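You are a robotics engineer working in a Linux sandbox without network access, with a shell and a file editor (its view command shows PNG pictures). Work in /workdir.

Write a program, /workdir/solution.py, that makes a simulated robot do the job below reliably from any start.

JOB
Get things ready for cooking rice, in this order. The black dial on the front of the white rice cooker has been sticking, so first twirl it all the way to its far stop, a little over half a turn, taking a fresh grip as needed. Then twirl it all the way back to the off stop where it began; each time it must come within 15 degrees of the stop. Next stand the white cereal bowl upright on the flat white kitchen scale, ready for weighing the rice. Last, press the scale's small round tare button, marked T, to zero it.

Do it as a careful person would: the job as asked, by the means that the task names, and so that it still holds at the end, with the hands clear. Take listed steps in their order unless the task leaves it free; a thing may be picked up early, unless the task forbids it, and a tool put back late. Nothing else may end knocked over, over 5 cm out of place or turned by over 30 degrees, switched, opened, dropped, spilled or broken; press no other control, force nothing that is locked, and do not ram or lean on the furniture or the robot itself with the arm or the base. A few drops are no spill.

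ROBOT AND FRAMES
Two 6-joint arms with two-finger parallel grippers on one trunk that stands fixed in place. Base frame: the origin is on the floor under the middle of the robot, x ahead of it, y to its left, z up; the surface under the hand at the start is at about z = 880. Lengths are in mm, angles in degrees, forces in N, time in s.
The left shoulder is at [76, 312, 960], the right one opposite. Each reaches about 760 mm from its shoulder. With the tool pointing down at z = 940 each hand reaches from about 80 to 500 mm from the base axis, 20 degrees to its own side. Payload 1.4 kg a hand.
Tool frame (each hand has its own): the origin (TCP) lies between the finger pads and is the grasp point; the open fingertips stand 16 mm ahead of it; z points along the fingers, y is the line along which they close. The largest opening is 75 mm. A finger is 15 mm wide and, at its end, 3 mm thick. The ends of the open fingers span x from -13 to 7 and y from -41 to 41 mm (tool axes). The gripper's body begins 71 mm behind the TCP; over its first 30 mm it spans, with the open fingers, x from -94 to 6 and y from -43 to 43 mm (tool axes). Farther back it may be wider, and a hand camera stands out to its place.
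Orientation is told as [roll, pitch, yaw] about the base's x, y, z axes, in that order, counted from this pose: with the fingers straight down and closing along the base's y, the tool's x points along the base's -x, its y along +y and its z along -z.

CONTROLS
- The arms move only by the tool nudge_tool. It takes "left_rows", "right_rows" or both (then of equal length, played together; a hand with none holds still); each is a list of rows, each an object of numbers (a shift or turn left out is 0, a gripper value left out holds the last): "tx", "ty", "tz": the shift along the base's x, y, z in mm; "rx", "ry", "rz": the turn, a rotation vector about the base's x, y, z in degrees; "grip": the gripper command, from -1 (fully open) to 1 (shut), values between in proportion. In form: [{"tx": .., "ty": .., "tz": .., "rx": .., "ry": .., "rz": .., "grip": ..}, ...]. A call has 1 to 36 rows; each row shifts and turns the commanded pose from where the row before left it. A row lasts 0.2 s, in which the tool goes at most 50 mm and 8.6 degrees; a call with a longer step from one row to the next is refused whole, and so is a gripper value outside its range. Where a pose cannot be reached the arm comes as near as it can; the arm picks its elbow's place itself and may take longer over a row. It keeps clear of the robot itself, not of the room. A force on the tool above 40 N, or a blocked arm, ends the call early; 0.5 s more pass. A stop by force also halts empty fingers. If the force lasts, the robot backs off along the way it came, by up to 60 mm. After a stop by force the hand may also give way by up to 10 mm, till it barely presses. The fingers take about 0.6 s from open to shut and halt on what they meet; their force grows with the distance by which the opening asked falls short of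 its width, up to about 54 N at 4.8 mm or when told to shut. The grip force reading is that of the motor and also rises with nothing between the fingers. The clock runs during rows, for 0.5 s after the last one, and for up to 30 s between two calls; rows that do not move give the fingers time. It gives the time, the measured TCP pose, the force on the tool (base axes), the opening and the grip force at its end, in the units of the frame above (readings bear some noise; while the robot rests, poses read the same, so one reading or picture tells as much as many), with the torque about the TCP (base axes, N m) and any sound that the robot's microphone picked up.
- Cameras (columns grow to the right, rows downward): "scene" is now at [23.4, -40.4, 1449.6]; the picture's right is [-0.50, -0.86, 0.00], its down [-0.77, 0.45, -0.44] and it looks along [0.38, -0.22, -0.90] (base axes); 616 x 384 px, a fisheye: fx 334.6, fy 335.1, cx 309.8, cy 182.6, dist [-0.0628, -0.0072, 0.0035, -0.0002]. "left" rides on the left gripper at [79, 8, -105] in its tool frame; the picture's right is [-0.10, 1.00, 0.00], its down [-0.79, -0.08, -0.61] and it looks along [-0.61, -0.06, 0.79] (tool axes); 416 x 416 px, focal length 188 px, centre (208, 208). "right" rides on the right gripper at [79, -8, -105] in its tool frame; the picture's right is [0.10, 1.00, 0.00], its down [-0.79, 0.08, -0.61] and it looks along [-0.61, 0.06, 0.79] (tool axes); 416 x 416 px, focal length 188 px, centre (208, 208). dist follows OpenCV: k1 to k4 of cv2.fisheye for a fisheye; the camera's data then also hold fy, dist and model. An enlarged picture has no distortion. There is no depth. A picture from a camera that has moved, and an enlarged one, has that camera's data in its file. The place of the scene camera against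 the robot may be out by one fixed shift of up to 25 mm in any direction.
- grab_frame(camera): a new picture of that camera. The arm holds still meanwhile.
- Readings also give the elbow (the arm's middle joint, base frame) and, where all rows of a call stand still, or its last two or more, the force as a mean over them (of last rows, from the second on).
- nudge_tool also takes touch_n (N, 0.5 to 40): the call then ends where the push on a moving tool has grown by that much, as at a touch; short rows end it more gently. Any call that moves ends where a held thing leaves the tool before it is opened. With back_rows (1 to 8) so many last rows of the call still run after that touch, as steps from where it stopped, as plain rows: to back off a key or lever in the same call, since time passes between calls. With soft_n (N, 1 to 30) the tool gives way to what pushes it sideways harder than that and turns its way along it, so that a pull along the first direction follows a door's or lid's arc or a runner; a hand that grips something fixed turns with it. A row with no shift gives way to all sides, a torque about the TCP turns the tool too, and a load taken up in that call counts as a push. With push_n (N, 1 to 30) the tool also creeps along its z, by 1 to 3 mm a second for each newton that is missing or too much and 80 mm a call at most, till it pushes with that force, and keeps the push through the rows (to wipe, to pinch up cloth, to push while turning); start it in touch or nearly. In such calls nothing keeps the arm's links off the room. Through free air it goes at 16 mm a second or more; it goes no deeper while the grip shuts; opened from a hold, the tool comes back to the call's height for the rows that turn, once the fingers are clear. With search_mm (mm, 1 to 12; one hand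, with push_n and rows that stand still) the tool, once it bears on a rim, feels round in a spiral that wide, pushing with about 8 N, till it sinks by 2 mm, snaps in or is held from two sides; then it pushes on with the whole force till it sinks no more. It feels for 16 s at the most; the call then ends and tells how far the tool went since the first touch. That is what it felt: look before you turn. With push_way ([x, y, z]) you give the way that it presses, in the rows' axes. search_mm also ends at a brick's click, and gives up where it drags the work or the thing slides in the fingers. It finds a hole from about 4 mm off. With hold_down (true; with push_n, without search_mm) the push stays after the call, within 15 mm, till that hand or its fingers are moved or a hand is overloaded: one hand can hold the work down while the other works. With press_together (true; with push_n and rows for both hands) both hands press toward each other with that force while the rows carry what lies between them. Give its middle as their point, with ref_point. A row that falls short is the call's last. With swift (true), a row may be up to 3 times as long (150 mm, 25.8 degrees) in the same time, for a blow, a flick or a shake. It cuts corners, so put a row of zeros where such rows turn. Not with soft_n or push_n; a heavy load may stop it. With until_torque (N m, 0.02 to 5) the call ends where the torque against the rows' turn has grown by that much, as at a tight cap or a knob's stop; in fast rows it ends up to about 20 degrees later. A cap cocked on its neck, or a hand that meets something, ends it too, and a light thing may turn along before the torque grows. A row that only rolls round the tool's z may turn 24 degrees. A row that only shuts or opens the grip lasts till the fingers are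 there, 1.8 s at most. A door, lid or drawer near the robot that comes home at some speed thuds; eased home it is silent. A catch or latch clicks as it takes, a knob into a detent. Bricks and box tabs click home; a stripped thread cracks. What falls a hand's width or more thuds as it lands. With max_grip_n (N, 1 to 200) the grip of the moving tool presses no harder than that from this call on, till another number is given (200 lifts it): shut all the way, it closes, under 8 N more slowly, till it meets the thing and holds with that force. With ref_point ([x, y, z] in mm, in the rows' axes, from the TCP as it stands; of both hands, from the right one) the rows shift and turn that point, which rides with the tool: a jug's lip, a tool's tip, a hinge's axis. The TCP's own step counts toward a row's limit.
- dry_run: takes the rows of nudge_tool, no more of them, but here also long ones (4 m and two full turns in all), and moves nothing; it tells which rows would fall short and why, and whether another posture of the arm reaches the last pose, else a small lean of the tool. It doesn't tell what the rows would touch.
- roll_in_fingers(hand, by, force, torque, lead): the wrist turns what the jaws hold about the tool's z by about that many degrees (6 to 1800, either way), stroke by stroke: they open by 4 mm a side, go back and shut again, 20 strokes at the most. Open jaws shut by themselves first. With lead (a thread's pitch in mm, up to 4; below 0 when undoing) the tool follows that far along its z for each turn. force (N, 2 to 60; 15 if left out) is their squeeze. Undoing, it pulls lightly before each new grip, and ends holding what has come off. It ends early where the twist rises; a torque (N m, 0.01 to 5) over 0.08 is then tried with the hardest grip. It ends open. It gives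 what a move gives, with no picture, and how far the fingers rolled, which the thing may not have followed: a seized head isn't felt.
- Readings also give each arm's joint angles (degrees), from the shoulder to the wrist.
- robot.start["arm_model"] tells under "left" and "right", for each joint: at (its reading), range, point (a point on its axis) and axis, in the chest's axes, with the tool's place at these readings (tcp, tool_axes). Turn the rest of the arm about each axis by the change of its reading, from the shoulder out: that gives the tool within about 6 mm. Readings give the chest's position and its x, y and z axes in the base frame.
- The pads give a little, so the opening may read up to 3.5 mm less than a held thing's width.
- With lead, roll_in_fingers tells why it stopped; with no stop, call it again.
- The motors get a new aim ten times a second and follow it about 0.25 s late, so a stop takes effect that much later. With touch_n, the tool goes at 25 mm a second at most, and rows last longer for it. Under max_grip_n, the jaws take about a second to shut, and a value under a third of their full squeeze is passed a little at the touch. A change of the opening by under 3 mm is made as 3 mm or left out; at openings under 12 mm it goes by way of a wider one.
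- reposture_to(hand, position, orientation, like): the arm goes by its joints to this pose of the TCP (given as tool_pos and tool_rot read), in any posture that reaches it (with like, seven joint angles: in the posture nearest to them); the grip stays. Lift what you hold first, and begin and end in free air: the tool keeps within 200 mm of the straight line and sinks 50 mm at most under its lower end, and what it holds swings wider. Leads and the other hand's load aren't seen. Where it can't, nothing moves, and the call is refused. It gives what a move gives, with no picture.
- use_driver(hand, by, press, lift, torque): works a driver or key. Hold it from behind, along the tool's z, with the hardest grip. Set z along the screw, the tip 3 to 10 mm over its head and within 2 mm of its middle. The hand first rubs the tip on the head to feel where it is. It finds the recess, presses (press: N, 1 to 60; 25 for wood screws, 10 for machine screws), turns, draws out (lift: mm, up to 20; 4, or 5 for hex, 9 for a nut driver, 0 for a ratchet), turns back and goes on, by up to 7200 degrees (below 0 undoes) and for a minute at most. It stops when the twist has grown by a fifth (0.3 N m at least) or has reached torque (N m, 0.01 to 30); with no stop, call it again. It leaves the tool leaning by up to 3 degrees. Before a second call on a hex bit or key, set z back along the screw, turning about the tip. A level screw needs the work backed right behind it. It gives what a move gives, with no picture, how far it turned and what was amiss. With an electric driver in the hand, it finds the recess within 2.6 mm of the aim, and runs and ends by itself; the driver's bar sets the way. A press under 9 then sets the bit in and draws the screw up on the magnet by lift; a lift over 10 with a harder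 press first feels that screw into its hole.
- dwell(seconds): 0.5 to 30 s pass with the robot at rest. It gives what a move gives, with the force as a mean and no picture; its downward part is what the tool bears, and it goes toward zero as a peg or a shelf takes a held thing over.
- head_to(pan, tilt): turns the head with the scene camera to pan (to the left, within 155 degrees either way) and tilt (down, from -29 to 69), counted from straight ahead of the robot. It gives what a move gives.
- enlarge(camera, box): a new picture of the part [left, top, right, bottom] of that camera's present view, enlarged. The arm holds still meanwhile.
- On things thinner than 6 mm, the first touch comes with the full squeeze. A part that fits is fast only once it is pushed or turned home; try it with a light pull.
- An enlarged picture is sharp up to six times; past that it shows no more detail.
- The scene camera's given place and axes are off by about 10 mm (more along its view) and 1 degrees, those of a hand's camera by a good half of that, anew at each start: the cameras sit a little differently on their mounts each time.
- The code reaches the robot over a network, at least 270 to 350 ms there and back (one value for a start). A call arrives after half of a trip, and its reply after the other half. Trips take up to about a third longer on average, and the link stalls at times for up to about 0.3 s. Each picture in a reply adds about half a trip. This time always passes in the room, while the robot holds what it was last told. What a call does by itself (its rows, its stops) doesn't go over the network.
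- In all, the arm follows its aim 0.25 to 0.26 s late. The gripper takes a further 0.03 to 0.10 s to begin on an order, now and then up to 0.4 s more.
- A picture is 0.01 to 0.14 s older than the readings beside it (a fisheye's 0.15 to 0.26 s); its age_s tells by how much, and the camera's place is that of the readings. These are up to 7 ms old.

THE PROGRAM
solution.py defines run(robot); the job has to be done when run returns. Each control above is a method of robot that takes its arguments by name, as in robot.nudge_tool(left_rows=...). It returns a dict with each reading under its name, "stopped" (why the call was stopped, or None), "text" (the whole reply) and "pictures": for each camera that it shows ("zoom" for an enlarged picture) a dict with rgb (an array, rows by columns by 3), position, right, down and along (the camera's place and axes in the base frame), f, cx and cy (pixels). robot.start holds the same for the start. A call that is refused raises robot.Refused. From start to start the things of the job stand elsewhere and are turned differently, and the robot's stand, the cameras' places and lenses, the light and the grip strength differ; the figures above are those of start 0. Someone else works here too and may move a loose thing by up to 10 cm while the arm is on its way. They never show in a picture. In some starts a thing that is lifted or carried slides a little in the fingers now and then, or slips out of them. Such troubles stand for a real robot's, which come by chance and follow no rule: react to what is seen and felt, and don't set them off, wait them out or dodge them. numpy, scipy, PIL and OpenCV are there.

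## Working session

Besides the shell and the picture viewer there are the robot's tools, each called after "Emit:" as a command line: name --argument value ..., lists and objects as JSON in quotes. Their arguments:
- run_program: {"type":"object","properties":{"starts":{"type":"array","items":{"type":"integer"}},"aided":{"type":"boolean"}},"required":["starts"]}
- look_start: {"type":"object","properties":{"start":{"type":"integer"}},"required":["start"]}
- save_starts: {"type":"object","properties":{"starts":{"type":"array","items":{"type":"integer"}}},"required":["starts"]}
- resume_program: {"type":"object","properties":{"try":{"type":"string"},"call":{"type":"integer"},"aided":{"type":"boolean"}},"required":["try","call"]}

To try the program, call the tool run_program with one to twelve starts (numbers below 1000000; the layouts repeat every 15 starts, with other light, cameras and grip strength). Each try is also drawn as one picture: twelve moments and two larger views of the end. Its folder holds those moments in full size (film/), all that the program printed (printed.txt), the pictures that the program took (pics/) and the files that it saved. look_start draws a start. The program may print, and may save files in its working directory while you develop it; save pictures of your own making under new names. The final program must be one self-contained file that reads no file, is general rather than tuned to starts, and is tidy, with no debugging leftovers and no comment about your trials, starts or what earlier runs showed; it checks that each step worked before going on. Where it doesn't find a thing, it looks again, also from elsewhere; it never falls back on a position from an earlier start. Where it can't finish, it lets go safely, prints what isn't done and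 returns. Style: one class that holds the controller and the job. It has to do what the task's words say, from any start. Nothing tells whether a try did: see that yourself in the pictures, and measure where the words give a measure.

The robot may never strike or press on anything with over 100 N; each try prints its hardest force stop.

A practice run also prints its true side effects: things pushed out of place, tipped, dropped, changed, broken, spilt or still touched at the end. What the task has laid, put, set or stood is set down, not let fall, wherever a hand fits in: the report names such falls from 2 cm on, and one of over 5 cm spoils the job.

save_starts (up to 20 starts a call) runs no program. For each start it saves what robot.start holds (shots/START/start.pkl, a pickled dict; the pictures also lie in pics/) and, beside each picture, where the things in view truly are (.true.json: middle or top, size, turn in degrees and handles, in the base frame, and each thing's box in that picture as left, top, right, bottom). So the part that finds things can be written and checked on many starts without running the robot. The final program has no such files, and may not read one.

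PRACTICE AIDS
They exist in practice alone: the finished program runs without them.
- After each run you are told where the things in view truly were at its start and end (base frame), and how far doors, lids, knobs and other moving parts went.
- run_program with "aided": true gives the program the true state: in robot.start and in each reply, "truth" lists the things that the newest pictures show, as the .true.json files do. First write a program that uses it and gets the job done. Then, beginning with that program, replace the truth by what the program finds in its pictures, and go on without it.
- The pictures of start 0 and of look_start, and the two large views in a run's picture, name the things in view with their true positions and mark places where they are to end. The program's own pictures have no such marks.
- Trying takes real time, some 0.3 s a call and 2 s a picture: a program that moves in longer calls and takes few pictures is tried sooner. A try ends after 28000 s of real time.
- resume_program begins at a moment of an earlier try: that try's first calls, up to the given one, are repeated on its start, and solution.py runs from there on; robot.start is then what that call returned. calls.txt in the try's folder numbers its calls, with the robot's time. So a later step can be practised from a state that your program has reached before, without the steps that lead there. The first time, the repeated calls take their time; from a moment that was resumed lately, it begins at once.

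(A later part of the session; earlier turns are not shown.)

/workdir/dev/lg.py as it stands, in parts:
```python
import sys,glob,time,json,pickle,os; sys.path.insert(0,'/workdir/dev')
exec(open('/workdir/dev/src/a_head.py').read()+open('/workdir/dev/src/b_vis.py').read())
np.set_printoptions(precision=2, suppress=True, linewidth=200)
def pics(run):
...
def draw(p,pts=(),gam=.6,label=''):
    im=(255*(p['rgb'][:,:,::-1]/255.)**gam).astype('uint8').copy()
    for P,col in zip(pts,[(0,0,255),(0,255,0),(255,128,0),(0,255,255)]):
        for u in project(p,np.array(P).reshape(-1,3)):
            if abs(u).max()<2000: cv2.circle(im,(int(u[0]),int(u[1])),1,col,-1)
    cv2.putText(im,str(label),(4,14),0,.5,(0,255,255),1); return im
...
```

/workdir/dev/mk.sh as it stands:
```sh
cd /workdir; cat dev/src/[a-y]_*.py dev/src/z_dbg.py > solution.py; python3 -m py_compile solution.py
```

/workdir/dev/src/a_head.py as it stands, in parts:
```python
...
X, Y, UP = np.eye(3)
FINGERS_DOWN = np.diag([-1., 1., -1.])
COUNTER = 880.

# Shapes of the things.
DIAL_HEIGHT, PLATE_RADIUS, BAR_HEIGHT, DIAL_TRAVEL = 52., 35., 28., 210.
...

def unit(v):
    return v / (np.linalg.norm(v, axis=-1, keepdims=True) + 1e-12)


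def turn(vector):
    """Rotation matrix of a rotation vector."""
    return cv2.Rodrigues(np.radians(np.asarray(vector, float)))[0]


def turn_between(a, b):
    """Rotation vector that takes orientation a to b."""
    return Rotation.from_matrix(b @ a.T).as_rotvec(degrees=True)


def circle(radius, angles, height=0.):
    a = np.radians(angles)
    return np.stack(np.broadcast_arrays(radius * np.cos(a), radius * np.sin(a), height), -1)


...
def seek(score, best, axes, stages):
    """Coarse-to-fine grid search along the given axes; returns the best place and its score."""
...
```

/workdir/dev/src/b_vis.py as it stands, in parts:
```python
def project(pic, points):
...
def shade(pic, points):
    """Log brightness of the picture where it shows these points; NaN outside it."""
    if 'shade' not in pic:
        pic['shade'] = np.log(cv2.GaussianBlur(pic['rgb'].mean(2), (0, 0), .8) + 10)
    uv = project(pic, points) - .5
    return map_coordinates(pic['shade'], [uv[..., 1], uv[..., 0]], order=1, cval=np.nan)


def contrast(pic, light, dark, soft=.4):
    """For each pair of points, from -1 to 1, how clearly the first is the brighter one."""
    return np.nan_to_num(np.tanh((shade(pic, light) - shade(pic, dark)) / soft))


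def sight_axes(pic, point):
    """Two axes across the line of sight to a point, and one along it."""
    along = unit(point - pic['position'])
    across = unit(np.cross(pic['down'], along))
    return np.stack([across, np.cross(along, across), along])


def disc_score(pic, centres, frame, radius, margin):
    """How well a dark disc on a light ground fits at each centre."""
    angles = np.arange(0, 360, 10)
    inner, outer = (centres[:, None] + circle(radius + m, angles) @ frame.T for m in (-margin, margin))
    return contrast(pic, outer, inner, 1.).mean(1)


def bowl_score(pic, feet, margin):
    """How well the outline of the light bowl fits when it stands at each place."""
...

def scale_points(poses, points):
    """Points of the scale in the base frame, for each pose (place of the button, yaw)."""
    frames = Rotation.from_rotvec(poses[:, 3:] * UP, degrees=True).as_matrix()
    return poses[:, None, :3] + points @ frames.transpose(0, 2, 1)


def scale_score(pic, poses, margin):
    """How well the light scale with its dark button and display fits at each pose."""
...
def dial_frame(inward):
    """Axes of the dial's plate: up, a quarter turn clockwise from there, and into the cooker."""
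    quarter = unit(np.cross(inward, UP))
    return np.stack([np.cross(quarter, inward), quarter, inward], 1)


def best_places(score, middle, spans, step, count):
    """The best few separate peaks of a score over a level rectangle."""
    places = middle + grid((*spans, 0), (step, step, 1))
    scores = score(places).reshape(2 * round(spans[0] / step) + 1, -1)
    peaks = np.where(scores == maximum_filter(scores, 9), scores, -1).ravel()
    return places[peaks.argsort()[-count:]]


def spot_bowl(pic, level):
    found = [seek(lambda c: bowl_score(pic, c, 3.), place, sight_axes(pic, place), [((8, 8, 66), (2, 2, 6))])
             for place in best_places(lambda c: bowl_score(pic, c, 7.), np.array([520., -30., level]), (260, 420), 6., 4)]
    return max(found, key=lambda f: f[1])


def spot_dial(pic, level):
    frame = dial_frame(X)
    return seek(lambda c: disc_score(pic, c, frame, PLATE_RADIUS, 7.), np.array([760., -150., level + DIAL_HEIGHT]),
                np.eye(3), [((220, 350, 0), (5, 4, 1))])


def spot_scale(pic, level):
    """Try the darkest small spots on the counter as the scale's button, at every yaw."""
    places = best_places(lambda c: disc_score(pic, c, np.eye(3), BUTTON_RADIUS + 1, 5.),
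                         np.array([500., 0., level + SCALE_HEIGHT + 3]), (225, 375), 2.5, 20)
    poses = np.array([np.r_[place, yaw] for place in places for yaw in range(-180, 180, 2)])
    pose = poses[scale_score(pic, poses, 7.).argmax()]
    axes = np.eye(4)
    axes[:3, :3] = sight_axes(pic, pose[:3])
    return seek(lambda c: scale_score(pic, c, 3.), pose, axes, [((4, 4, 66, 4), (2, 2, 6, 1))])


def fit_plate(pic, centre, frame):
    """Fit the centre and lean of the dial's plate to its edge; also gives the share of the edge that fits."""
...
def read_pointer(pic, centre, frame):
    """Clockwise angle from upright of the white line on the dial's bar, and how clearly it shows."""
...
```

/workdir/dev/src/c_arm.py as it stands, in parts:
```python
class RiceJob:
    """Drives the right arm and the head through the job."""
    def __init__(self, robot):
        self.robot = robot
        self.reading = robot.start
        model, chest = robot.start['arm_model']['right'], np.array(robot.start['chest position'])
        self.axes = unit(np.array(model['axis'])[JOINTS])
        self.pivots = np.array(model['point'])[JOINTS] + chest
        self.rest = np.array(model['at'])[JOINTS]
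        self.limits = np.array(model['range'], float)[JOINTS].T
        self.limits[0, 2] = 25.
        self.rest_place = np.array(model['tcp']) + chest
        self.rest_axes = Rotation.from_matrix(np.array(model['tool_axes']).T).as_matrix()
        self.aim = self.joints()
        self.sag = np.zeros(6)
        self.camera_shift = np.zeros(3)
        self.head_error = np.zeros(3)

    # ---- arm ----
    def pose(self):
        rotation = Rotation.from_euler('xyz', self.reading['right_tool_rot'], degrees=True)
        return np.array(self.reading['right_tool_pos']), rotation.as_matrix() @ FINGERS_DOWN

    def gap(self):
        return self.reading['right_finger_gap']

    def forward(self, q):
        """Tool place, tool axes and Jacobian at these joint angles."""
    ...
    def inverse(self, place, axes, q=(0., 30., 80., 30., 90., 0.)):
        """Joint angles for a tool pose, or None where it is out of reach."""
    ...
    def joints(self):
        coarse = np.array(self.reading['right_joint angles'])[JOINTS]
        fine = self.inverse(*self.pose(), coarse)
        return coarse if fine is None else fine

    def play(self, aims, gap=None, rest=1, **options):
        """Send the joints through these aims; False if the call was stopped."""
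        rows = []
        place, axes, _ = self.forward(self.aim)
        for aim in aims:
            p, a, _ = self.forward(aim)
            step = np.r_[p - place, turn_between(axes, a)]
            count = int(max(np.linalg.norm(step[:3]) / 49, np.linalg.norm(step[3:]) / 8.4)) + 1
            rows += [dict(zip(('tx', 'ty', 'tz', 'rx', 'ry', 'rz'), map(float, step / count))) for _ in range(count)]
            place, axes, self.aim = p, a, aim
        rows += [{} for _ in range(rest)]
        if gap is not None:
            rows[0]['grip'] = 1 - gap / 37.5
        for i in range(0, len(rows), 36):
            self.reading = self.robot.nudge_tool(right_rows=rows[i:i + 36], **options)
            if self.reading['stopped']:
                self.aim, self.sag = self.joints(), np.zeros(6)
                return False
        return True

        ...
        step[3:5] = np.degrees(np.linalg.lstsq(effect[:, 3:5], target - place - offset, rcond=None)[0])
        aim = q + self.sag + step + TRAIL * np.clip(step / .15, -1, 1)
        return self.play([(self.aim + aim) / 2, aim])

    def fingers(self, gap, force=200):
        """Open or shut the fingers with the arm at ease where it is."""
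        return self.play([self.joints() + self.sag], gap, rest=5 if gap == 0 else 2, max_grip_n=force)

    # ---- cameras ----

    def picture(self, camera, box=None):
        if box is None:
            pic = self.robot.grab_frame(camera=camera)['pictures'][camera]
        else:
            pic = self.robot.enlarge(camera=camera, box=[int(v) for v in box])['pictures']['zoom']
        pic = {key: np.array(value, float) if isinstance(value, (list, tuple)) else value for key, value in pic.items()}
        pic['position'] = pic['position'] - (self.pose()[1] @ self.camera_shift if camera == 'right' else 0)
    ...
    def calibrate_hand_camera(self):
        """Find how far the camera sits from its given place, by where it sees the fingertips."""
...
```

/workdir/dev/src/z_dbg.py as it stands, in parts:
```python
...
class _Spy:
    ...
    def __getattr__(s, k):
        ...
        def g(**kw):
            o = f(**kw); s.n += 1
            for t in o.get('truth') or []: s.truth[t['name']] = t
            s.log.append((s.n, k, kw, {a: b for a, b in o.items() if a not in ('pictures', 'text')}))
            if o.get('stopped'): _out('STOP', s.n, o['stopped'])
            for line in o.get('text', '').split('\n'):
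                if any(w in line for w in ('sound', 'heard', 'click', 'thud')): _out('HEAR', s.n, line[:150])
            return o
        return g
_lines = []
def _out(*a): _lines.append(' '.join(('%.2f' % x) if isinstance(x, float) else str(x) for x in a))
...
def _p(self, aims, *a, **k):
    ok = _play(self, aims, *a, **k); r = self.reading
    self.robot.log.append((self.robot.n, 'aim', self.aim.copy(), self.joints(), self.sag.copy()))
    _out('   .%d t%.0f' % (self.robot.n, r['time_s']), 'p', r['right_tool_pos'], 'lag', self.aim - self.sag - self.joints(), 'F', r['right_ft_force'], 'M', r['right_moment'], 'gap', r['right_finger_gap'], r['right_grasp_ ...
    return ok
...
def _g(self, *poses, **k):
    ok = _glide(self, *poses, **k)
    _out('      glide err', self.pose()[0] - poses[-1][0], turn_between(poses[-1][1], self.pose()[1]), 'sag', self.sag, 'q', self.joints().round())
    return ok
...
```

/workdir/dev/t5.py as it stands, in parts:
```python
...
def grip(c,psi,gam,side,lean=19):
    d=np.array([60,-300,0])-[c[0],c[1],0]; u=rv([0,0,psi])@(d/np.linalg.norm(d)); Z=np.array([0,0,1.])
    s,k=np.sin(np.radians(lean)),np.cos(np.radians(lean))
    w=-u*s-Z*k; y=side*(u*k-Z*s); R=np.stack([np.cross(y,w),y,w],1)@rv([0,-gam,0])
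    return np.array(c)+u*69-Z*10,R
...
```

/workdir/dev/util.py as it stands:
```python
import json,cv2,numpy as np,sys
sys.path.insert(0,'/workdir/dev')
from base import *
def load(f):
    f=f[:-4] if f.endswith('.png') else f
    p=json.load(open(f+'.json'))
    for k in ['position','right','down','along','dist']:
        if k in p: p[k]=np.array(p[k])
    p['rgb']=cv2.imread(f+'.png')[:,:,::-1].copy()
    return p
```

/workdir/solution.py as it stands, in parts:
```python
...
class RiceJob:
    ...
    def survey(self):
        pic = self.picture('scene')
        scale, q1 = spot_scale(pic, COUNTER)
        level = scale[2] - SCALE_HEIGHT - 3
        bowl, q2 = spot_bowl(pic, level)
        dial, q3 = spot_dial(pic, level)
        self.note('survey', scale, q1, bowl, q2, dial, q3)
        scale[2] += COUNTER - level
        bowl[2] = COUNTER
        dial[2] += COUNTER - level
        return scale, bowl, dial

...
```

View /tmp/a.png

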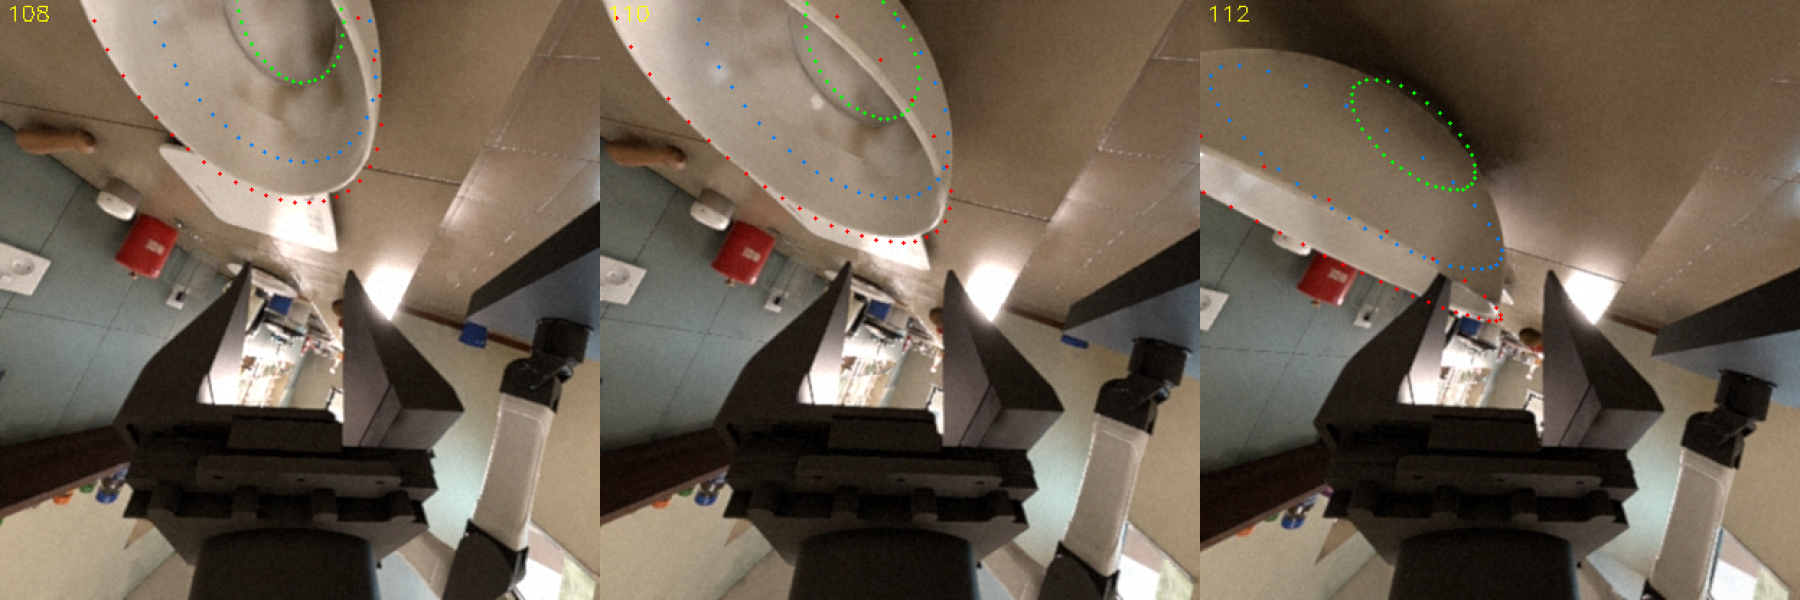

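```bash
cd /workdir; python3 - <<'E'
s=open('dev/src/a_head.py').read()
i=s.index('# Shapes of'); j=s.index('def unit')
s=s[:i]+'''# The shapes of the things.
DIAL_HEIGHT, PLATE_RADIUS, BAR_HEIGHT, DIAL_TRAVEL = 52., 35., 28., 210.
BOWL_RADII = np.array([33., 53., 63.5, 70., 75.])
BOWL_LEVELS = np.array([1., 25., 38., 52., 66.])
BOWL_HEIGHT, BOWL_RADIUS, WALL_LEAN, BOWL_WEIGHT = 68., 75., 19., 3.3
SCALE_HALF, SCALE_HEIGHT, BUTTON_HEIGHT, BUTTON_RADIUS = np.array([110., 85.]), 18., 21., 9.
# Places on the scale, counted from the top of its button: x to the back, y to the left.
SCALE_MIDDLE, PAN, DISPLAY = np.array([[86., 55., -3.], [104., 55., -3.], [0., 55., -3.]])

# The arm's six working joints, how far friction makes each trail its aim, and their stiffness (N mm a degree).
JOINTS = [0, 1, 3, 4, 5, 6]
TRAIL = np.array([.2, .75, .55, .4, .25, .35])
STIFFNESS = np.array([1400., 1400., 1400., 175., 175., 175.])
# Points of the tool: between the fingertips, the tips' leading corner, and balls (x, y, z, radius) round the hand.
PINCH, TIP = np.array([[-2., 0., 11.], [5., 0., 16.]])
HAND = np.array([(x, side * y, z, r) for side in (1, -1) for x, y, z, r in
                 ((0, 25, 12, 6), (-20, 28, -25, 22), (-4, 38, -75, 15), (-44, 38, -75, 15), (-84, 38, -75, 15))]
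                + [(88, -8, -118, 17), (45, -4, -115, 15)] + [(-44, 0, z, 36) for z in range(-120, -281, -40)], float)
# At the dial the hand's camera keeps clear of the counter between these rolls.
ROLL_MIDDLE, STROKE = 70., 30.
KNOB_GAP, RIM_GAP = 44., 50.


'''+s[j:]
open('dev/src/a_head.py','w').write(s)

s=open('dev/src/b_vis.py').read()
s=s.replace("level + SCALE_HEIGHT + 3]","level + BUTTON_HEIGHT]")
i=s.index('def scale_points')
s=s[:i]+'''def rim_score(pic, feet, margin):
    """How well the bowl's rim fits from close by, where only a part of it may be in view."""
    angles = np.arange(0, 360, 4)
    rim = feet[:, None] + circle(BOWL_RADIUS - .5, angles, BOWL_HEIGHT - 1.5)
    normal = unit(np.cross(rim - pic['position'], circle(1., angles + 90)))
    steps = contrast(pic, rim - margin * normal, rim + margin * normal, .15)
    in_view = np.isfinite(shade(pic, rim)).sum(1)
    return np.maximum(steps, -.6 * steps).sum(1) / np.maximum(in_view, len(angles) / 2)


'''+s[i:]
s+='''def digits_width(pic, scale):
    """How wide the dark text on the scale's display is."""
    across, down = np.meshgrid(np.arange(-28., 28.1, .5), np.arange(-8., 8.1, 1.))
    points = DISPLAY + across.reshape(-1, 1) * Y + down.reshape(-1, 1) * X
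    light = shade(pic, scale_points(scale[None], points)).reshape(across.shape)
    ink = np.flatnonzero((light < np.percentile(light, 80) - .6).sum(0) >= 2)
    return np.ptp(across[0, ink]) if len(ink) else 0.


'''
open('dev/src/b_vis.py','w').write(s)

s=open('dev/src/c_arm.py').read()
s=s.replace('''        self.sag = np.zeros(6)
        self.camera_shift = np.zeros(3)
        self.head_error = np.zeros(3)
''','''        self.load, self.load_point = 0., TIP
        self.camera_shift = np.zeros(3)
        self.dial = self.frame = self.pointer = None
        self.at_dial = False
''')
i=s.index('    def play'); j=s.index('    # ---- cameras')
s=s[:i]+'''    def lever(self, q, point):
        """How a point of the tool moves for each radian of each joint."""
        _, axes, jacobian = self.forward(q)
        return jacobian[:3] + np.cross(jacobian[3:].T, axes @ point).T

    def braced(self, q):
        """The aim at which the soft joints rest at q under the present load."""
        return q + self.load * self.lever(q, self.load_point)[2] / STIFFNESS

    def play(self, aims, gap=None, rest=1, **options):
        """Send the joints through these aims; False if the call was stopped."""
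        rows = []
        place, axes, _ = self.forward(self.aim)
        for aim in aims:
            p, a, _ = self.forward(aim)
            step = np.r_[p - place, turn_between(axes, a)]
            count = int(max(np.linalg.norm(step[:3]) / 49, np.linalg.norm(step[3:]) / 8.4)) + 1
            rows += [dict(zip(('tx', 'ty', 'tz', 'rx', 'ry', 'rz'), map(float, step / count))) for _ in range(count)]
            place, axes, self.aim = p, a, aim
        rows += [{} for _ in range(rest)]
        if gap is not None:
            rows[0]['grip'] = 1 - gap / 37.5
        for i in range(0, len(rows), 36):
            self.reading = self.robot.nudge_tool(right_rows=rows[i:i + 36], **options)
            if self.reading['stopped']:
                self.aim, self.load = self.joints(), 0.
                return False
        return True

    def glide(self, *poses, step=25., twist=5., gap=None, free=True):
        """Move smoothly through tool poses, leading each joint by what it trails; False if stopped.

        What a move through free air misses its end by is allowed for in the next one.
        """
        poses = [self.pose(), *poses]
        legs = [(b[0] - a[0], turn_between(a[1], b[1])) for a, b in zip(poses, poses[1:])]
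        ends = np.cumsum([0] + [max(np.linalg.norm(d) / step, np.linalg.norm(w) / twist, .01) for d, w in legs])
        speeds = np.r_[.5, np.ones(int(ends[-1])), .5, .2]
        start = q = self.joints()
        aims, lead = [], np.zeros(6)
        for s in np.cumsum(speeds) / speeds.sum() * ends[-1]:
            k = min(np.searchsorted(ends, s), len(legs)) - 1
            part = (s - ends[k]) / (ends[k + 1] - ends[k])
            ahead = self.inverse(poses[k][0] + part * legs[k][0], turn(part * legs[k][1]) @ poses[k][1], q)
            if ahead is None:
                raise RuntimeError('a pose is out of reach')
            lead = np.clip(lead + 8 * (ahead - q), -1, 1)
            aims.append(self.braced(ahead) + TRAIL * lead)
            q = ahead
        if not self.play(aims, gap):
            return False
        if free:
            miss = np.clip(q - self.joints(), -4, 4)
            sure = (np.abs(q - start) > 2 * TRAIL) & (np.abs(lead) == 1)
            self.aim = self.aim - miss + np.where(sure, .5 * np.clip(miss, -.8, .8), np.clip(miss, -1.5, 1.5))
        return True

    def travel(self, *poses, **options):
        """A glide on which nothing should be met."""
        if not self.glide(*poses, **options):
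            raise RuntimeError(f"the arm was stopped ({self.reading['stopped']})")

    def trim(self, point, target):
        """Bring a point of the tool sideways onto a target with the wrist alone, which moves finest."""
        place, axes = self.pose()
        q, step = self.joints(), np.zeros(6)
        wrist = self.lever(q, point)[:, 3:5]
        step[3:5] = np.degrees(np.linalg.lstsq(wrist, target - place - axes @ point, rcond=None)[0])
        aim = self.braced(q) + step + TRAIL * np.clip(step / .15, -1, 1)
        return self.play([(self.aim + aim) / 2, aim])

    def bear(self, load, rows=5):
        """Change the upward force that the arm exerts at its load point, smoothly."""
        q = self.joints()
        before, self.load = self.braced(q), load
        return self.play(np.linspace(self.aim, self.aim + self.braced(q) - before, rows + 1)[1:])

    def fingers(self, gap, force=200):
        """Open or shut the fingers with the arm at ease where it is."""
        self.load = 0.
        return self.play([self.joints()], gap, rest=5 if gap == 0 else 2, max_grip_n=force)

    def comfort(self, pose):
        """Room that a pose leaves to the elbow's and wrist's limits, and the hand to the robot's right flank."""
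        q = self.inverse(*pose)
        if q is None:
            return -np.inf
        flank = (pose[0][1] + HAND[:, :3] @ pose[1][1] - HAND[:, 3]).min() - (self.pivots[0, 1] - 90)
        return min(q[2] - 42, 150 - q[2], 88 - q[3], flank / 2)

    def stand_back(self, place=(290., -315., 1050.)):
        """Rise clear of the things, then draw the hand out of the head camera's view."""
        here, axes = self.pose()
        raised = (np.r_[here[:2], max(here[2], 1030.)], axes)
        path = [raised] if self.inverse(*raised) is not None else []
        self.travel(*path, (np.array(place), turn([0, -15, 0]) @ FINGERS_DOWN), step=35., twist=6.)

'''+s[j:]
open('dev/src/c_arm.py','w').write(s)
E
cat > dev/src/d_job.py <<'E'
    def survey(self):
        """Scale (button and yaw), bowl (middle of its foot) and dial in one head picture; None where unsure."""
        pic = self.picture('scene')
        scale, scale_fit = spot_scale(pic, COUNTER)
        level = scale[2] - BUTTON_HEIGHT if scale_fit > .6 else COUNTER
        (bowl, bowl_fit), (dial, dial_fit) = spot_bowl(pic, level), spot_dial(pic, level)
        for place in (scale, bowl, dial):
            place[2] += COUNTER - level
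        self.note('survey', scale, scale_fit, bowl, bowl_fit, dial, dial_fit)
        return {'scale': scale if scale_fit > .6 else None, 'bowl': bowl if bowl_fit > .65 else None,
                'dial': dial if dial_fit > .55 else None}

    def find(self, *names):
        """Look for these things, if need be again with the head and the hand elsewhere."""
        for view, hand in (((-10, 47), None), ((-25, 55), (250., -300., 1150.)), ((5, 42), (300., -150., 1200.)),
                           ((-15, 38), (290., -315., 1050.))):
            if hand:
                self.stand_back(hand)
            if view != self.view:
                self.reading, self.view = self.robot.head_to(pan=view[0], tilt=view[1]), view
            seen = self.survey()
            missing = [name for name in names if seen[name] is None]
            if not missing:
                return [seen[name] for name in names]
        raise RuntimeError('could not find the ' + ' and the '.join(missing))

    # ---- dial ----

    def knob(self, back=0.):
        return self.dial - (10.5 + back) * self.frame[:, 2]

    def dial_pose(self, roll, back=0., above=0.):
        """Tool pose with the fingertips on either side of the round knob, or that far back from it."""
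        lean = turn([roll, 0, 0]) @ turn([0, 0, -8]) @ turn([0, -75, 0]) @ FINGERS_DOWN
        axes = self.frame @ dial_frame(X).T @ lean
        return self.knob(back) + above * UP - axes @ PINCH, axes

    def dial_room(self, bowl):
        """How far the hand would stay from a bowl at this place while it works the dial."""
        poses = [self.dial_pose(ROLL_MIDDLE + side * STROKE / 2, back) for side in (-1, 0, 1) for back in (0, 25, 50)]
        balls = np.array([place + HAND[:, :3] @ axes.T for place, axes in poses])
        beside = np.linalg.norm(balls[..., :2] - bowl[:2], axis=-1) - BOWL_RADIUS
        over = balls[..., 2] - COUNTER - BOWL_HEIGHT
        return (np.hypot(np.maximum(beside, 0), np.maximum(over, 0)) - HAND[:, 3]).min()

    def see_dial(self, doubt=12.):
        """Measure the plate and the pointer with the hand's camera; False if they do not show well."""
        pic = self.picture('right', (128, 90, 298, 260) if doubt < 20 else None)
        stages = [((doubt, doubt, 1.5 * doubt), (doubt / 12, doubt / 12, doubt / 4)), ((3, 3, 9), (1, 1, 3))]
        centre, quality = seek(lambda c: disc_score(pic, c, self.frame, PLATE_RADIUS, 2 + doubt / 20), self.dial,
                               sight_axes(pic, self.dial), stages)
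        centre, axes, share = fit_plate(pic, centre, self.frame)
        frame = dial_frame(axes[:, 2])
        pointer, clarity = read_pointer(pic, centre, frame)
        self.note('dial', centre, quality, share, frame[:, 2] * 57.3, 'pointer', pointer, clarity)
        if quality < .45 or share < .35 or (doubt < 20 and clarity < .2):
            return False
        self.dial, self.frame, self.pointer = centre, frame, pointer
        return True

    def approach_dial(self):
        """Bring the hand before the dial, first standing the bowl aside if it is in the way."""
        for _ in range(6):
            scale, bowl, self.dial = self.find('scale', 'bowl', 'dial')
            self.frame = dial_frame(X)
            self.note('room', self.dial_room(bowl))
            if self.dial_room(bowl) < 25:
                beside = SCALE_MIDDLE - (SCALE_HALF[1] + BOWL_RADIUS + 20) * Y
                spots = scale_points(scale[None], beside + np.linspace(-SCALE_HALF[0] - 10, 0, 7)[:, None] * X)[0]
                spot = max(spots, key=self.dial_room)
                self.note('spot', spot, self.dial_room(spot))
                self.move_bowl(bowl, np.r_[spot[:2], COUNTER])
            else:
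                self.travel(self.dial_pose(ROLL_MIDDLE, 120, 90), step=35., twist=7., gap=KNOB_GAP)
                bowl = self.survey()['bowl']
                if (bowl is None or self.dial_room(bowl) > 15) and self.see_dial(60.):
                    return
            self.stand_back()
        raise RuntimeError('could not get at the dial')

    def line_up(self, roll, back):
        """Centre the open fingers on the knob's axis by sight; this also reads the pointer."""
        self.travel(self.dial_pose(roll, back), step=12., twist=7., gap=KNOB_GAP)
        for attempt in range(8):
            if not self.see_dial():
                self.travel(self.dial_pose(roll, 50, 10), step=15.)
                self.see_dial(30.)
                self.travel(self.dial_pose(roll, max(back, 20)), step=12.)
                continue
            place, axes = self.pose()
            miss = self.frame.T @ (self.knob(back) - place - axes @ PINCH)
            aside, allowed = np.hypot(*miss[:2]), 3 + attempt / 3
            self.note('miss', miss)
            if max(aside, abs(miss[2])) < allowed:
                return
            if allowed < aside < 10 and abs(miss[2]) < 10:
                self.trim(PINCH, self.knob(back))
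            else:
                self.travel(self.dial_pose(roll, back), step=8.)
        raise RuntimeError('could not line up with the dial')

    def stroke(self, angle, force):
        """Pinch the knob, turn it about its axis and let go."""
        self.fingers(0, force)
        if self.gap() > 25:
            place, axes = self.pose()
            hub = place + axes @ PINCH
            turns = [turn(self.frame[:, 2] * a) for a in np.linspace(0, angle, 5)[1:]]
            self.glide(*[(hub + t @ (place - hub), t @ axes) for t in turns], free=False)
        self.note('turned', angle)
        self.fingers(KNOB_GAP)

    def twirl(self, stop):
        """Turn stroke by stroke until the pointer is at the stop and no longer follows the hand."""
        way = np.sign(stop - self.pointer)
        roll, force = ROLL_MIDDLE - way * STROKE / 2, 25
        self.line_up(roll, 0)
        for _ in range(20):
            before = self.pointer
            angle = np.clip(way * (stop - before) + 10, 12, STROKE)
            self.stroke(way * angle, force)
            self.line_up(roll, 0)
            gained, left = way * (self.pointer - before), way * (stop - self.pointer)
            if left < 7 and gained < angle - 6:
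                return
            if gained < angle / 2:
                force = min(force + 12, 50)
        raise RuntimeError('the dial did not reach its stop')

    def leave_dial(self):
        place, axes = self.pose()
        self.travel((place - 45 * self.frame[:, 2], axes), self.dial_pose(ROLL_MIDDLE, 120, 90))
        self.at_dial = False

    def dial_to_far_stop(self):
        self.approach_dial()
        roll, self.at_dial = ROLL_MIDDLE - STROKE / 2, True
        self.travel(self.dial_pose(roll, 55, 15), step=20.)
        self.see_dial(18.)
        self.line_up(roll, 20)
        self.off = self.pointer
        self.twirl(self.off + DIAL_TRAVEL)

    def dial_to_off(self):
        self.twirl(self.off)
        self.leave_dial()
        self.stand_back()

    # ---- bowl ----

    def rim_pose(self, foot, grip, above=0., back=0.):
        """Tool pose that pinches the rim of a bowl at this place, the pads flat on its wall.

        A grip is how far round the rim from the shoulder it lies, and how far the tool tilts along the rim.
        """
        out = turn([0, 0, -grip[0]]) @ unit((self.pivots[0] - foot) * [1, 1, 0])
        sin, cos = np.sin(np.radians(WALL_LEAN)), np.cos(np.radians(WALL_LEAN))
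        along, across = -sin * out - cos * UP, cos * out - sin * UP
        axes = np.stack([np.cross(across, along), across, along], 1) @ turn([0, -grip[1], 0])
        return foot + (BOWL_RADIUS - 6) * out + (BOWL_HEIGHT - 10 + above) * UP - back * axes[:, 2], axes

    def lookout_pose(self, foot, grip):
        """Tool pose from which the hand's camera sees the whole bowl."""
        axes = self.rim_pose(foot, grip)[1]
        return foot + 50 * UP - axes @ [35., 0., 120.], axes

    def choose_grips(self, foot, goal):
        """The grips for lifting and for setting down: of one tilt, and as upright as the reach allows."""
        def best(poses, tilt):
            rooms = [(min(14, *map(self.comfort, poses((round_rim, tilt)))), round_rim) for round_rim in (45, 30, 15, 0)]
            return max(rooms)

        plans = []
        for tilt in (35, 42, 50):
            lift = best(lambda g: (self.lookout_pose(foot, g), self.rim_pose(foot, g), self.rim_pose(foot, g, 40)), tilt)
            drop = best(lambda g: (self.rim_pose(goal, g), self.rim_pose(goal, g, 25)), tilt)
            plans.append((min(lift[0], drop[0]), (lift[1], tilt), (drop[1], tilt)))
        self.note('plans', plans)
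        return max(plans, key=lambda plan: plan[0])[1:]

    def grasp_bowl(self, foot, grip):
        """Close in on the bowl by sight and pinch its rim; returns where it stands, or None."""
        self.travel(self.lookout_pose(foot, grip), step=35., twist=7., gap=RIM_GAP)
        pic = self.picture('right')
        foot, _ = seek(lambda c: bowl_score(pic, c, 5.), foot, np.eye(3), [((50, 50, 25), (5, 5, 5))])
        foot, quality = seek(lambda c: bowl_score(pic, c, 2.) + rim_score(pic, c, 1.5), foot, np.eye(3),
                             [((6, 6, 6), (1, 1, 1))])
        self.note('bowl', foot, quality)
        if quality < .9:
            return None
        self.travel(self.rim_pose(foot, grip, 10, 60), step=20.)
        pic = self.picture('right')
        foot, quality = seek(lambda c: rim_score(pic, c, 1.5), foot, np.eye(3),
                             [((15, 15, 12), (1.5, 1.5, 1.5)), ((2, 2, 2), (.5, .5, .5))])
        self.note('rim', foot, quality)
        if quality < .4:
            return None
        self.travel(self.rim_pose(foot, grip, 0, 35), self.rim_pose(foot, grip), step=12.)
        if np.linalg.norm(self.pose()[0] - self.rim_pose(foot, grip)[0]) > 5:
            self.travel(self.rim_pose(foot, grip), step=8.)
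        self.fingers(0)
        return foot if self.holding() else None

    def holding(self):
        return 2 < self.gap() < 25 and self.reading['right_grasp_force'] > 8

    def carry(self, *poses, **options):
        return self.glide(*poses, **options) and self.holding()

    def see_button(self, button, doubt, box=None):
        """The top of the tare button by the hand's camera, or None."""
        pic = self.picture('right', box)
        stages = [((doubt, doubt, 24), (2, 2, 8)), ((2, 2, 8), (.4, .4, 1))]
        button, quality = seek(lambda c: disc_score(pic, c, np.eye(3), BUTTON_RADIUS, 1.5), button,
                               sight_axes(pic, button), stages)
        self.note('button', button, quality)
        return button if quality > .45 else None

    def set_down(self):
        """Let the surface take the bowl's weight, feel that it bears, and open the fingers."""
        self.bear(0.)
        for _ in range(6):
            place, axes = self.pose()
            self.glide((place - 12 * UP, axes), step=5., free=False)
            self.note('sank', place[2] - self.pose()[0][2])
            if place[2] - self.pose()[0][2] < 5:
                break
        self.fingers(RIM_GAP)

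    def let_go(self):
        """Open the fingers and draw them up off the rim."""
        if self.holding():
            self.set_down()
        elif self.gap() < RIM_GAP - 5:
            self.fingers(RIM_GAP)
        place, axes = self.pose()
        self.travel((place + 15 * UP - 55 * axes[:, 2], axes), step=15.)

    def move_bowl(self, foot, goal, scale=None):
        """One attempt to take the bowl, low over the counter, to a spot there or on the scale."""
        foot = np.r_[foot[:2], np.clip(foot[2], COUNTER, COUNTER + SCALE_HEIGHT)]
        lift, drop = self.choose_grips(foot, goal)
        seen = self.grasp_bowl(foot, lift)
        if seen is not None:
            place, axes = self.pose()
            self.load_point = axes.T @ (seen + 30 * UP - place)
            offset = place[2] - self.rim_pose(foot, lift)[0][2]
            height = goal[2] + 22 - foot[2]
            self.bear(BOWL_WEIGHT, 3)
            held = self.carry((place + max(height, 15) * UP, axes), step=10.)
            if held and scale is not None:
                edge = goal - turn([0, 0, scale[3]]) @ (70 * Y)
                held = self.carry(self.rim_pose(edge, drop, offset + 22), step=15.)
                button = self.see_button(scale[:3], 50.) if held else None
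                if button is not None:
                    goal = goal + (button - scale[:3]) * [1, 1, 0]
            if held and self.carry(self.rim_pose(goal, drop, offset + 22), step=15.):
                self.carry(self.rim_pose(goal, drop, offset + 2), step=6., free=False)
        self.let_go()

    def bowl_on_scale(self):
        for attempt in range(7):
            scale, bowl = self.find('scale', 'bowl')
            pan = scale_points(scale[None], PAN[None])[0, 0]
            self.note('off pan', bowl - pan)
            if np.linalg.norm((bowl - pan)[:2]) < 22 + 2 * attempt:
                return
            if attempt < 6:
                self.move_bowl(bowl, pan, scale)
                self.stand_back()
        raise RuntimeError('the bowl is not on the middle of the scale')

    # ---- tare ----

    def button_pose(self, button, above):
        """Tool pose with the shut fingertips over the button, leaning away from the bowl."""
        out = button - self.pivots[0]
        axes = turn([0, 0, np.degrees(np.arctan2(out[1], out[0]))]) @ turn([0, -38, 0]) @ FINGERS_DOWN
        return button + above * UP - axes @ TIP, axes

    def press_button(self, button, force):
        """One attempt to close in on the button by sight and press it."""
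        back = unit((self.pivots[0] - button) * [1, 1, 0])
        self.travel(self.button_pose(button + 45 * back, 100), step=35., twist=7., gap=0)
        button = self.see_button(button, 50.)
        for above in (40, 12):
            if button is None:
                return
            self.travel(self.button_pose(button, above), step=15.)
            button = self.see_button(button, 16., (138, 90, 278, 230))
        if button is None:
            return
        self.glide(self.button_pose(button, -3), step=6., free=False)
        self.note('touch', self.pose()[0] + self.pose()[1] @ TIP - button)
        self.load_point = TIP
        self.bear(-force)
        self.note('press', self.pose()[0] + self.pose()[1] @ TIP - button)
        self.bear(0., 2)
        self.travel(self.button_pose(button + 10 * back, 50), step=20.)

    def shows_zero(self, scale):
        """Whether the display holds a single digit, where the bowl's weight takes three."""
        column, row = project(self.last_scene, scale_points(scale[None], SCALE_MIDDLE[None] * [.5, 1, 1])[0, 0])
        pic = self.picture('scene', (column - 55, row - 55, column + 55, row + 55))
        scale, _ = seek(lambda c: scale_score(pic, c, 1.5), scale, np.eye(4)[[0, 1, 3]], [((4, 4, 3), (.5, .5, .5))])
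        width = digits_width(pic, scale)
        self.note('digits', width)
        return 20 < width < 37

    def tare(self):
        scale, = self.find('scale')
        self.shows_zero(scale)
        for force in (4., 7., 11., 16., 22.):
            self.press_button(scale[:3], force)
            self.stand_back()
            scale, = self.find('scale')
            if self.shows_zero(scale):
                return
        raise RuntimeError('the scale does not show zero')

    # ---- the job ----

    def prepare(self):
        for place in ((290., -315., 1050.), (420., -280., 1060.), (350., -200., 1100.)):
            self.stand_back(place)
            self.fingers(RIM_GAP)
            if self.calibrate_hand_camera():
                return

    def run(self):
        steps = [('turning the dial to its far stop', self.dial_to_far_stop),
                 ('turning the dial back to off', self.dial_to_off),
                 ('standing the bowl on the scale', self.bowl_on_scale),
                 ('pressing tare', self.tare)]
        self.prepare()
        while steps:
            steps[0][1]()
            steps.pop(0)
        print('The job is done.')


def run(robot):
    RiceJob(robot).run()
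E
python3 - <<'E'
s=open('/workdir/dev/src/c_arm.py').read()
s=s.replace("self.dial = self.frame = self.pointer = None","self.view = self.last_scene = None\n        self.dial = self.frame = self.pointer = self.off = None")
open('/workdir/dev/src/c_arm.py','w').write(s)
s=open('/workdir/dev/src/d_job.py').read()
s=s.replace("        pic = self.picture('scene')\n        scale, scale_fit","        pic = self.last_scene = self.picture('scene')\n        scale, scale_fit")
open('/workdir/dev/src/d_job.py','w').write(s)
s=open('/workdir/dev/src/z_dbg.py').read()
s=s.replace(", self.sag.copy()","").replace("self.aim - self.sag - self.joints()","self.aim - self.braced(self.joints())").replace("'sag', self.sag, ","")
s=s.replace("""            for line in o.get('text', '').split('\\n'):
                if any(w in line for w in ('sound', 'heard', 'click', 'thud')): _out('HEAR', s.n, line[:150])
""","""            if o.get('heard'): _out('HEAR', s.n, o['heard'])
""")
open('/workdir/dev/src/z_dbg.py','w').write(s)
E
sh dev/mk.sh; cat > /tmp/t.py <<'E'
exec(open('/workdir/dev/lg.py').read())
exec(open('dev/src/c_arm.py').read()+open('dev/src/d_job.py').read())
RiceJob.note=lambda s,*a:print(*a)
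class R: start=pickle.load(open('shots/5/start.pkl','rb'))
J=RiceJob(R); J.dial=np.array([755,-250,932.]); J.frame=dial_frame(X)
for x in range(380,660,40): print(x,[int(J.dial_room(np.array([x,y,880.]))) for y in (-350,-300,-250,-200,-150,-120,-90,-60)])
for f,g in (([394,-143],[548,90,898]),([460,-90],[598,90,898]),([570,-168],[460,-90,880]),([543,-342],[410,-90,880]),([350,-285],[598,40,898]),([670,-168],[460,-90,880])):
    J.choose_grips(np.r_[f,880.],np.array(g,float))
P=pics('012')
for n in (108,110,112):
    p=P[n]; print(seek(lambda c: rim_score(p, c, 1.5), np.array([435,-111,880.]), np.eye(3),[((15, 15, 12), (1.5, 1.5, 1.5)), ((2, 2, 2), (.5, .5, .5))]))
for n in (127,151):
    p=P[n]; s,q=spot_scale(p,880); print(s,q,spot_bowl(p,s[2]-21)); z=P[n+1]; s,q=seek(lambda c: scale_score(z, c, 1.5), s, np.eye(4)[[0, 1, 3]], [((4, 4, 3), (.5, .5, .5))]); print(s,q,digits_width(z,s))
E
python3 /tmp/t.py | sed 's/np.float64//g' | cut -c1-220
```

```text
380 [-8, -4, 20, 62, 80, 91, 105, 122]
420 [-15, -10, 8, 34, 42, 55, 72, 93]
460 [-20, -17, -2, -5, 6, 23, 44, 68]
500 [-24, -25, -17, -17, -17, -3, 23, 51]
540 [-29, -29, -25, -17, -17, -16, 13, 43]
580 [-29, -29, -29, -17, -17, -16, 13, 43]
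620 [-29, -29, -29, -17, -17, -13, 15, 45]
plans [((9.697069979727914), (45, 35), (30, 35)), ((10.990088471615024), (45, 42), (45, 42)), ((2.7249117950039192), (45, 50), (45, 50))]
plans [(-inf, (45, 35), (45, 35)), ((-4.2697302974258236), (45, 42), (45, 42)), ((13.802528584512793), (45, 50), (45, 50))]
plans [(14, (45, 35), (45, 35)), (14, (45, 42), (45, 42)), ((9.024051305271627), (45, 50), (45, 50))]
plans [((-24.812288157430856), (45, 35), (45, 35)), ((-33.71447615877884), (45, 42), (45, 42)), ((-43.03745407901047), (45, 50), (30, 50))]
plans [((-7.457425824712459), (45, 35), (30, 35)), ((-16.92819470841755), (45, 42), (45, 42)), ((-26.680164169702067), (45, 50), (45, 50))]
plans [(-inf, (45, 35), (45, 35)), ((10.519053174430375), (45, 42), (45, 42)), ((13.480593748819928), (45, 50), (45, 50))]
(array([ 434., -120.,  881.]), (0.7844508625407701))
(array([ 433. , -120.5,  880. ]), (0.6840335124712154))
(array([ 437.5, -106. ,  879. ]), (0.8508157587371847))
[454.81  31.39 911.95   1.  ] 0.711967276703668 (array([545.41,  83.89, 923.91]), (0.5274424066649012))
[454.31  31.39 911.95   0.5 ] 0.7266304330820826 48.5
[451.39  30.95 916.86   1.  ] 0.6920002465656718 (array([539.47,  81.86, 928.5 ]), (0.5237650483636431))
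[450.89  30.45 916.86   0.5 ] 0.6921986802305032 28.0
```

```bash
cd /workdir; cat > /tmp/t.py <<'E'
exec(open('/workdir/dev/lg.py').read())
from util import load
P=pics('012')
L=[pickle.load(open(f'shots/{s}/start.pkl','rb'))['pictures']['scene'] for s in (0,3,7,11,13)]+[load('runs/010_start3/pics/002_scene.png'),P[4],P[117],P[127],P[151]]
for pic in L:
    s,q=spot_scale(pic,880); level=s[2]-21; out=[]
    for place in best_places(lambda c: bowl_score(pic, c, 7.), np.array([520., -30., level]), (260, 420), 6., 4)[::-1]:
        c,sc=seek(lambda c: bowl_score(pic, c, 3.)+rim_score(pic,c,2.5), place, sight_axes(pic, place), [((8, 8, 42), (2, 2, 6))])
        out.append('%s %.2f %.2f'%((c-[0,0,level]).round().astype(int),bowl_score(pic,c[None],3.)[0],rim_score(pic,c[None],2.5)[0]))
    print(round(q,2),' | '.join(out))
p=P[4]; im=draw(p,[[(x,y,897.) for x in range(300,900,25)] for y in (-400,-450,-500)]+[[(310,y,897.) for y in range(-450,300,25)]],gam=.8); cv2.imwrite('/tmp/a.png',cv2.resize(im,None,fx=1.6,fy=1.6))
E
python3 /tmp/t.py
```

```text
0.82 [ 399 -168   10] 0.87 0.96 | [491  44  30] 0.44 0.46 | [448  44  34] 0.39 0.39 | [ 657 -382   -1] 0.31 0.45
0.85 [538 -82  14] 0.89 0.94 | [493  87  27] 0.40 0.45 | [444  84  35] 0.39 0.41 | [ 616 -312   21] 0.33 0.45
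0.84 [ 534 -174   17] 0.87 0.93 | [529  57  27] 0.39 0.43 | [479  57  35] 0.39 0.39 | [ 394 -205  -27] 0.27 0.41
0.84 [ 398 -234   11] 0.89 0.95 | [ 524 -464  -12] 0.41 0.43 | [421  91  36] 0.38 0.42 | [464  91  33] 0.44 0.44
0.87 [ 551 -206   16] 0.89 0.92 | [ 642 -318    2] 0.32 0.53 | [506  84  28] 0.35 0.44 | [456  85  32] 0.32 0.37
0.85 [543 -84  12] 0.89 0.91 | [499  83  27] 0.38 0.45 | [444  80  34] 0.36 0.45 | [ 629 -316   11] 0.31 0.44
0.85 [ 433 -110   15] 0.90 0.98 | [490  72  34] 0.43 0.47 | [444  70  35] 0.36 0.45 | [457 375  13] 0.23 0.36
0.85 [ 365 -391  -11] 0.38 0.44 | [ 452 -113   20] 0.44 0.62 | [490  72  34] 0.43 0.46 | [444  70  35] 0.36 0.46
0.71 [549  85  29] 0.52 0.80 | [448  72  34] 0.34 0.48 | [483  73  33] 0.30 0.41 | [459 379  13] 0.23 0.37
0.69 [543  85  29] 0.50 0.83 | [444  70  35] 0.34 0.50 | [417  70  37] 0.31 0.50 | [481  73  32] 0.30 0.39
```

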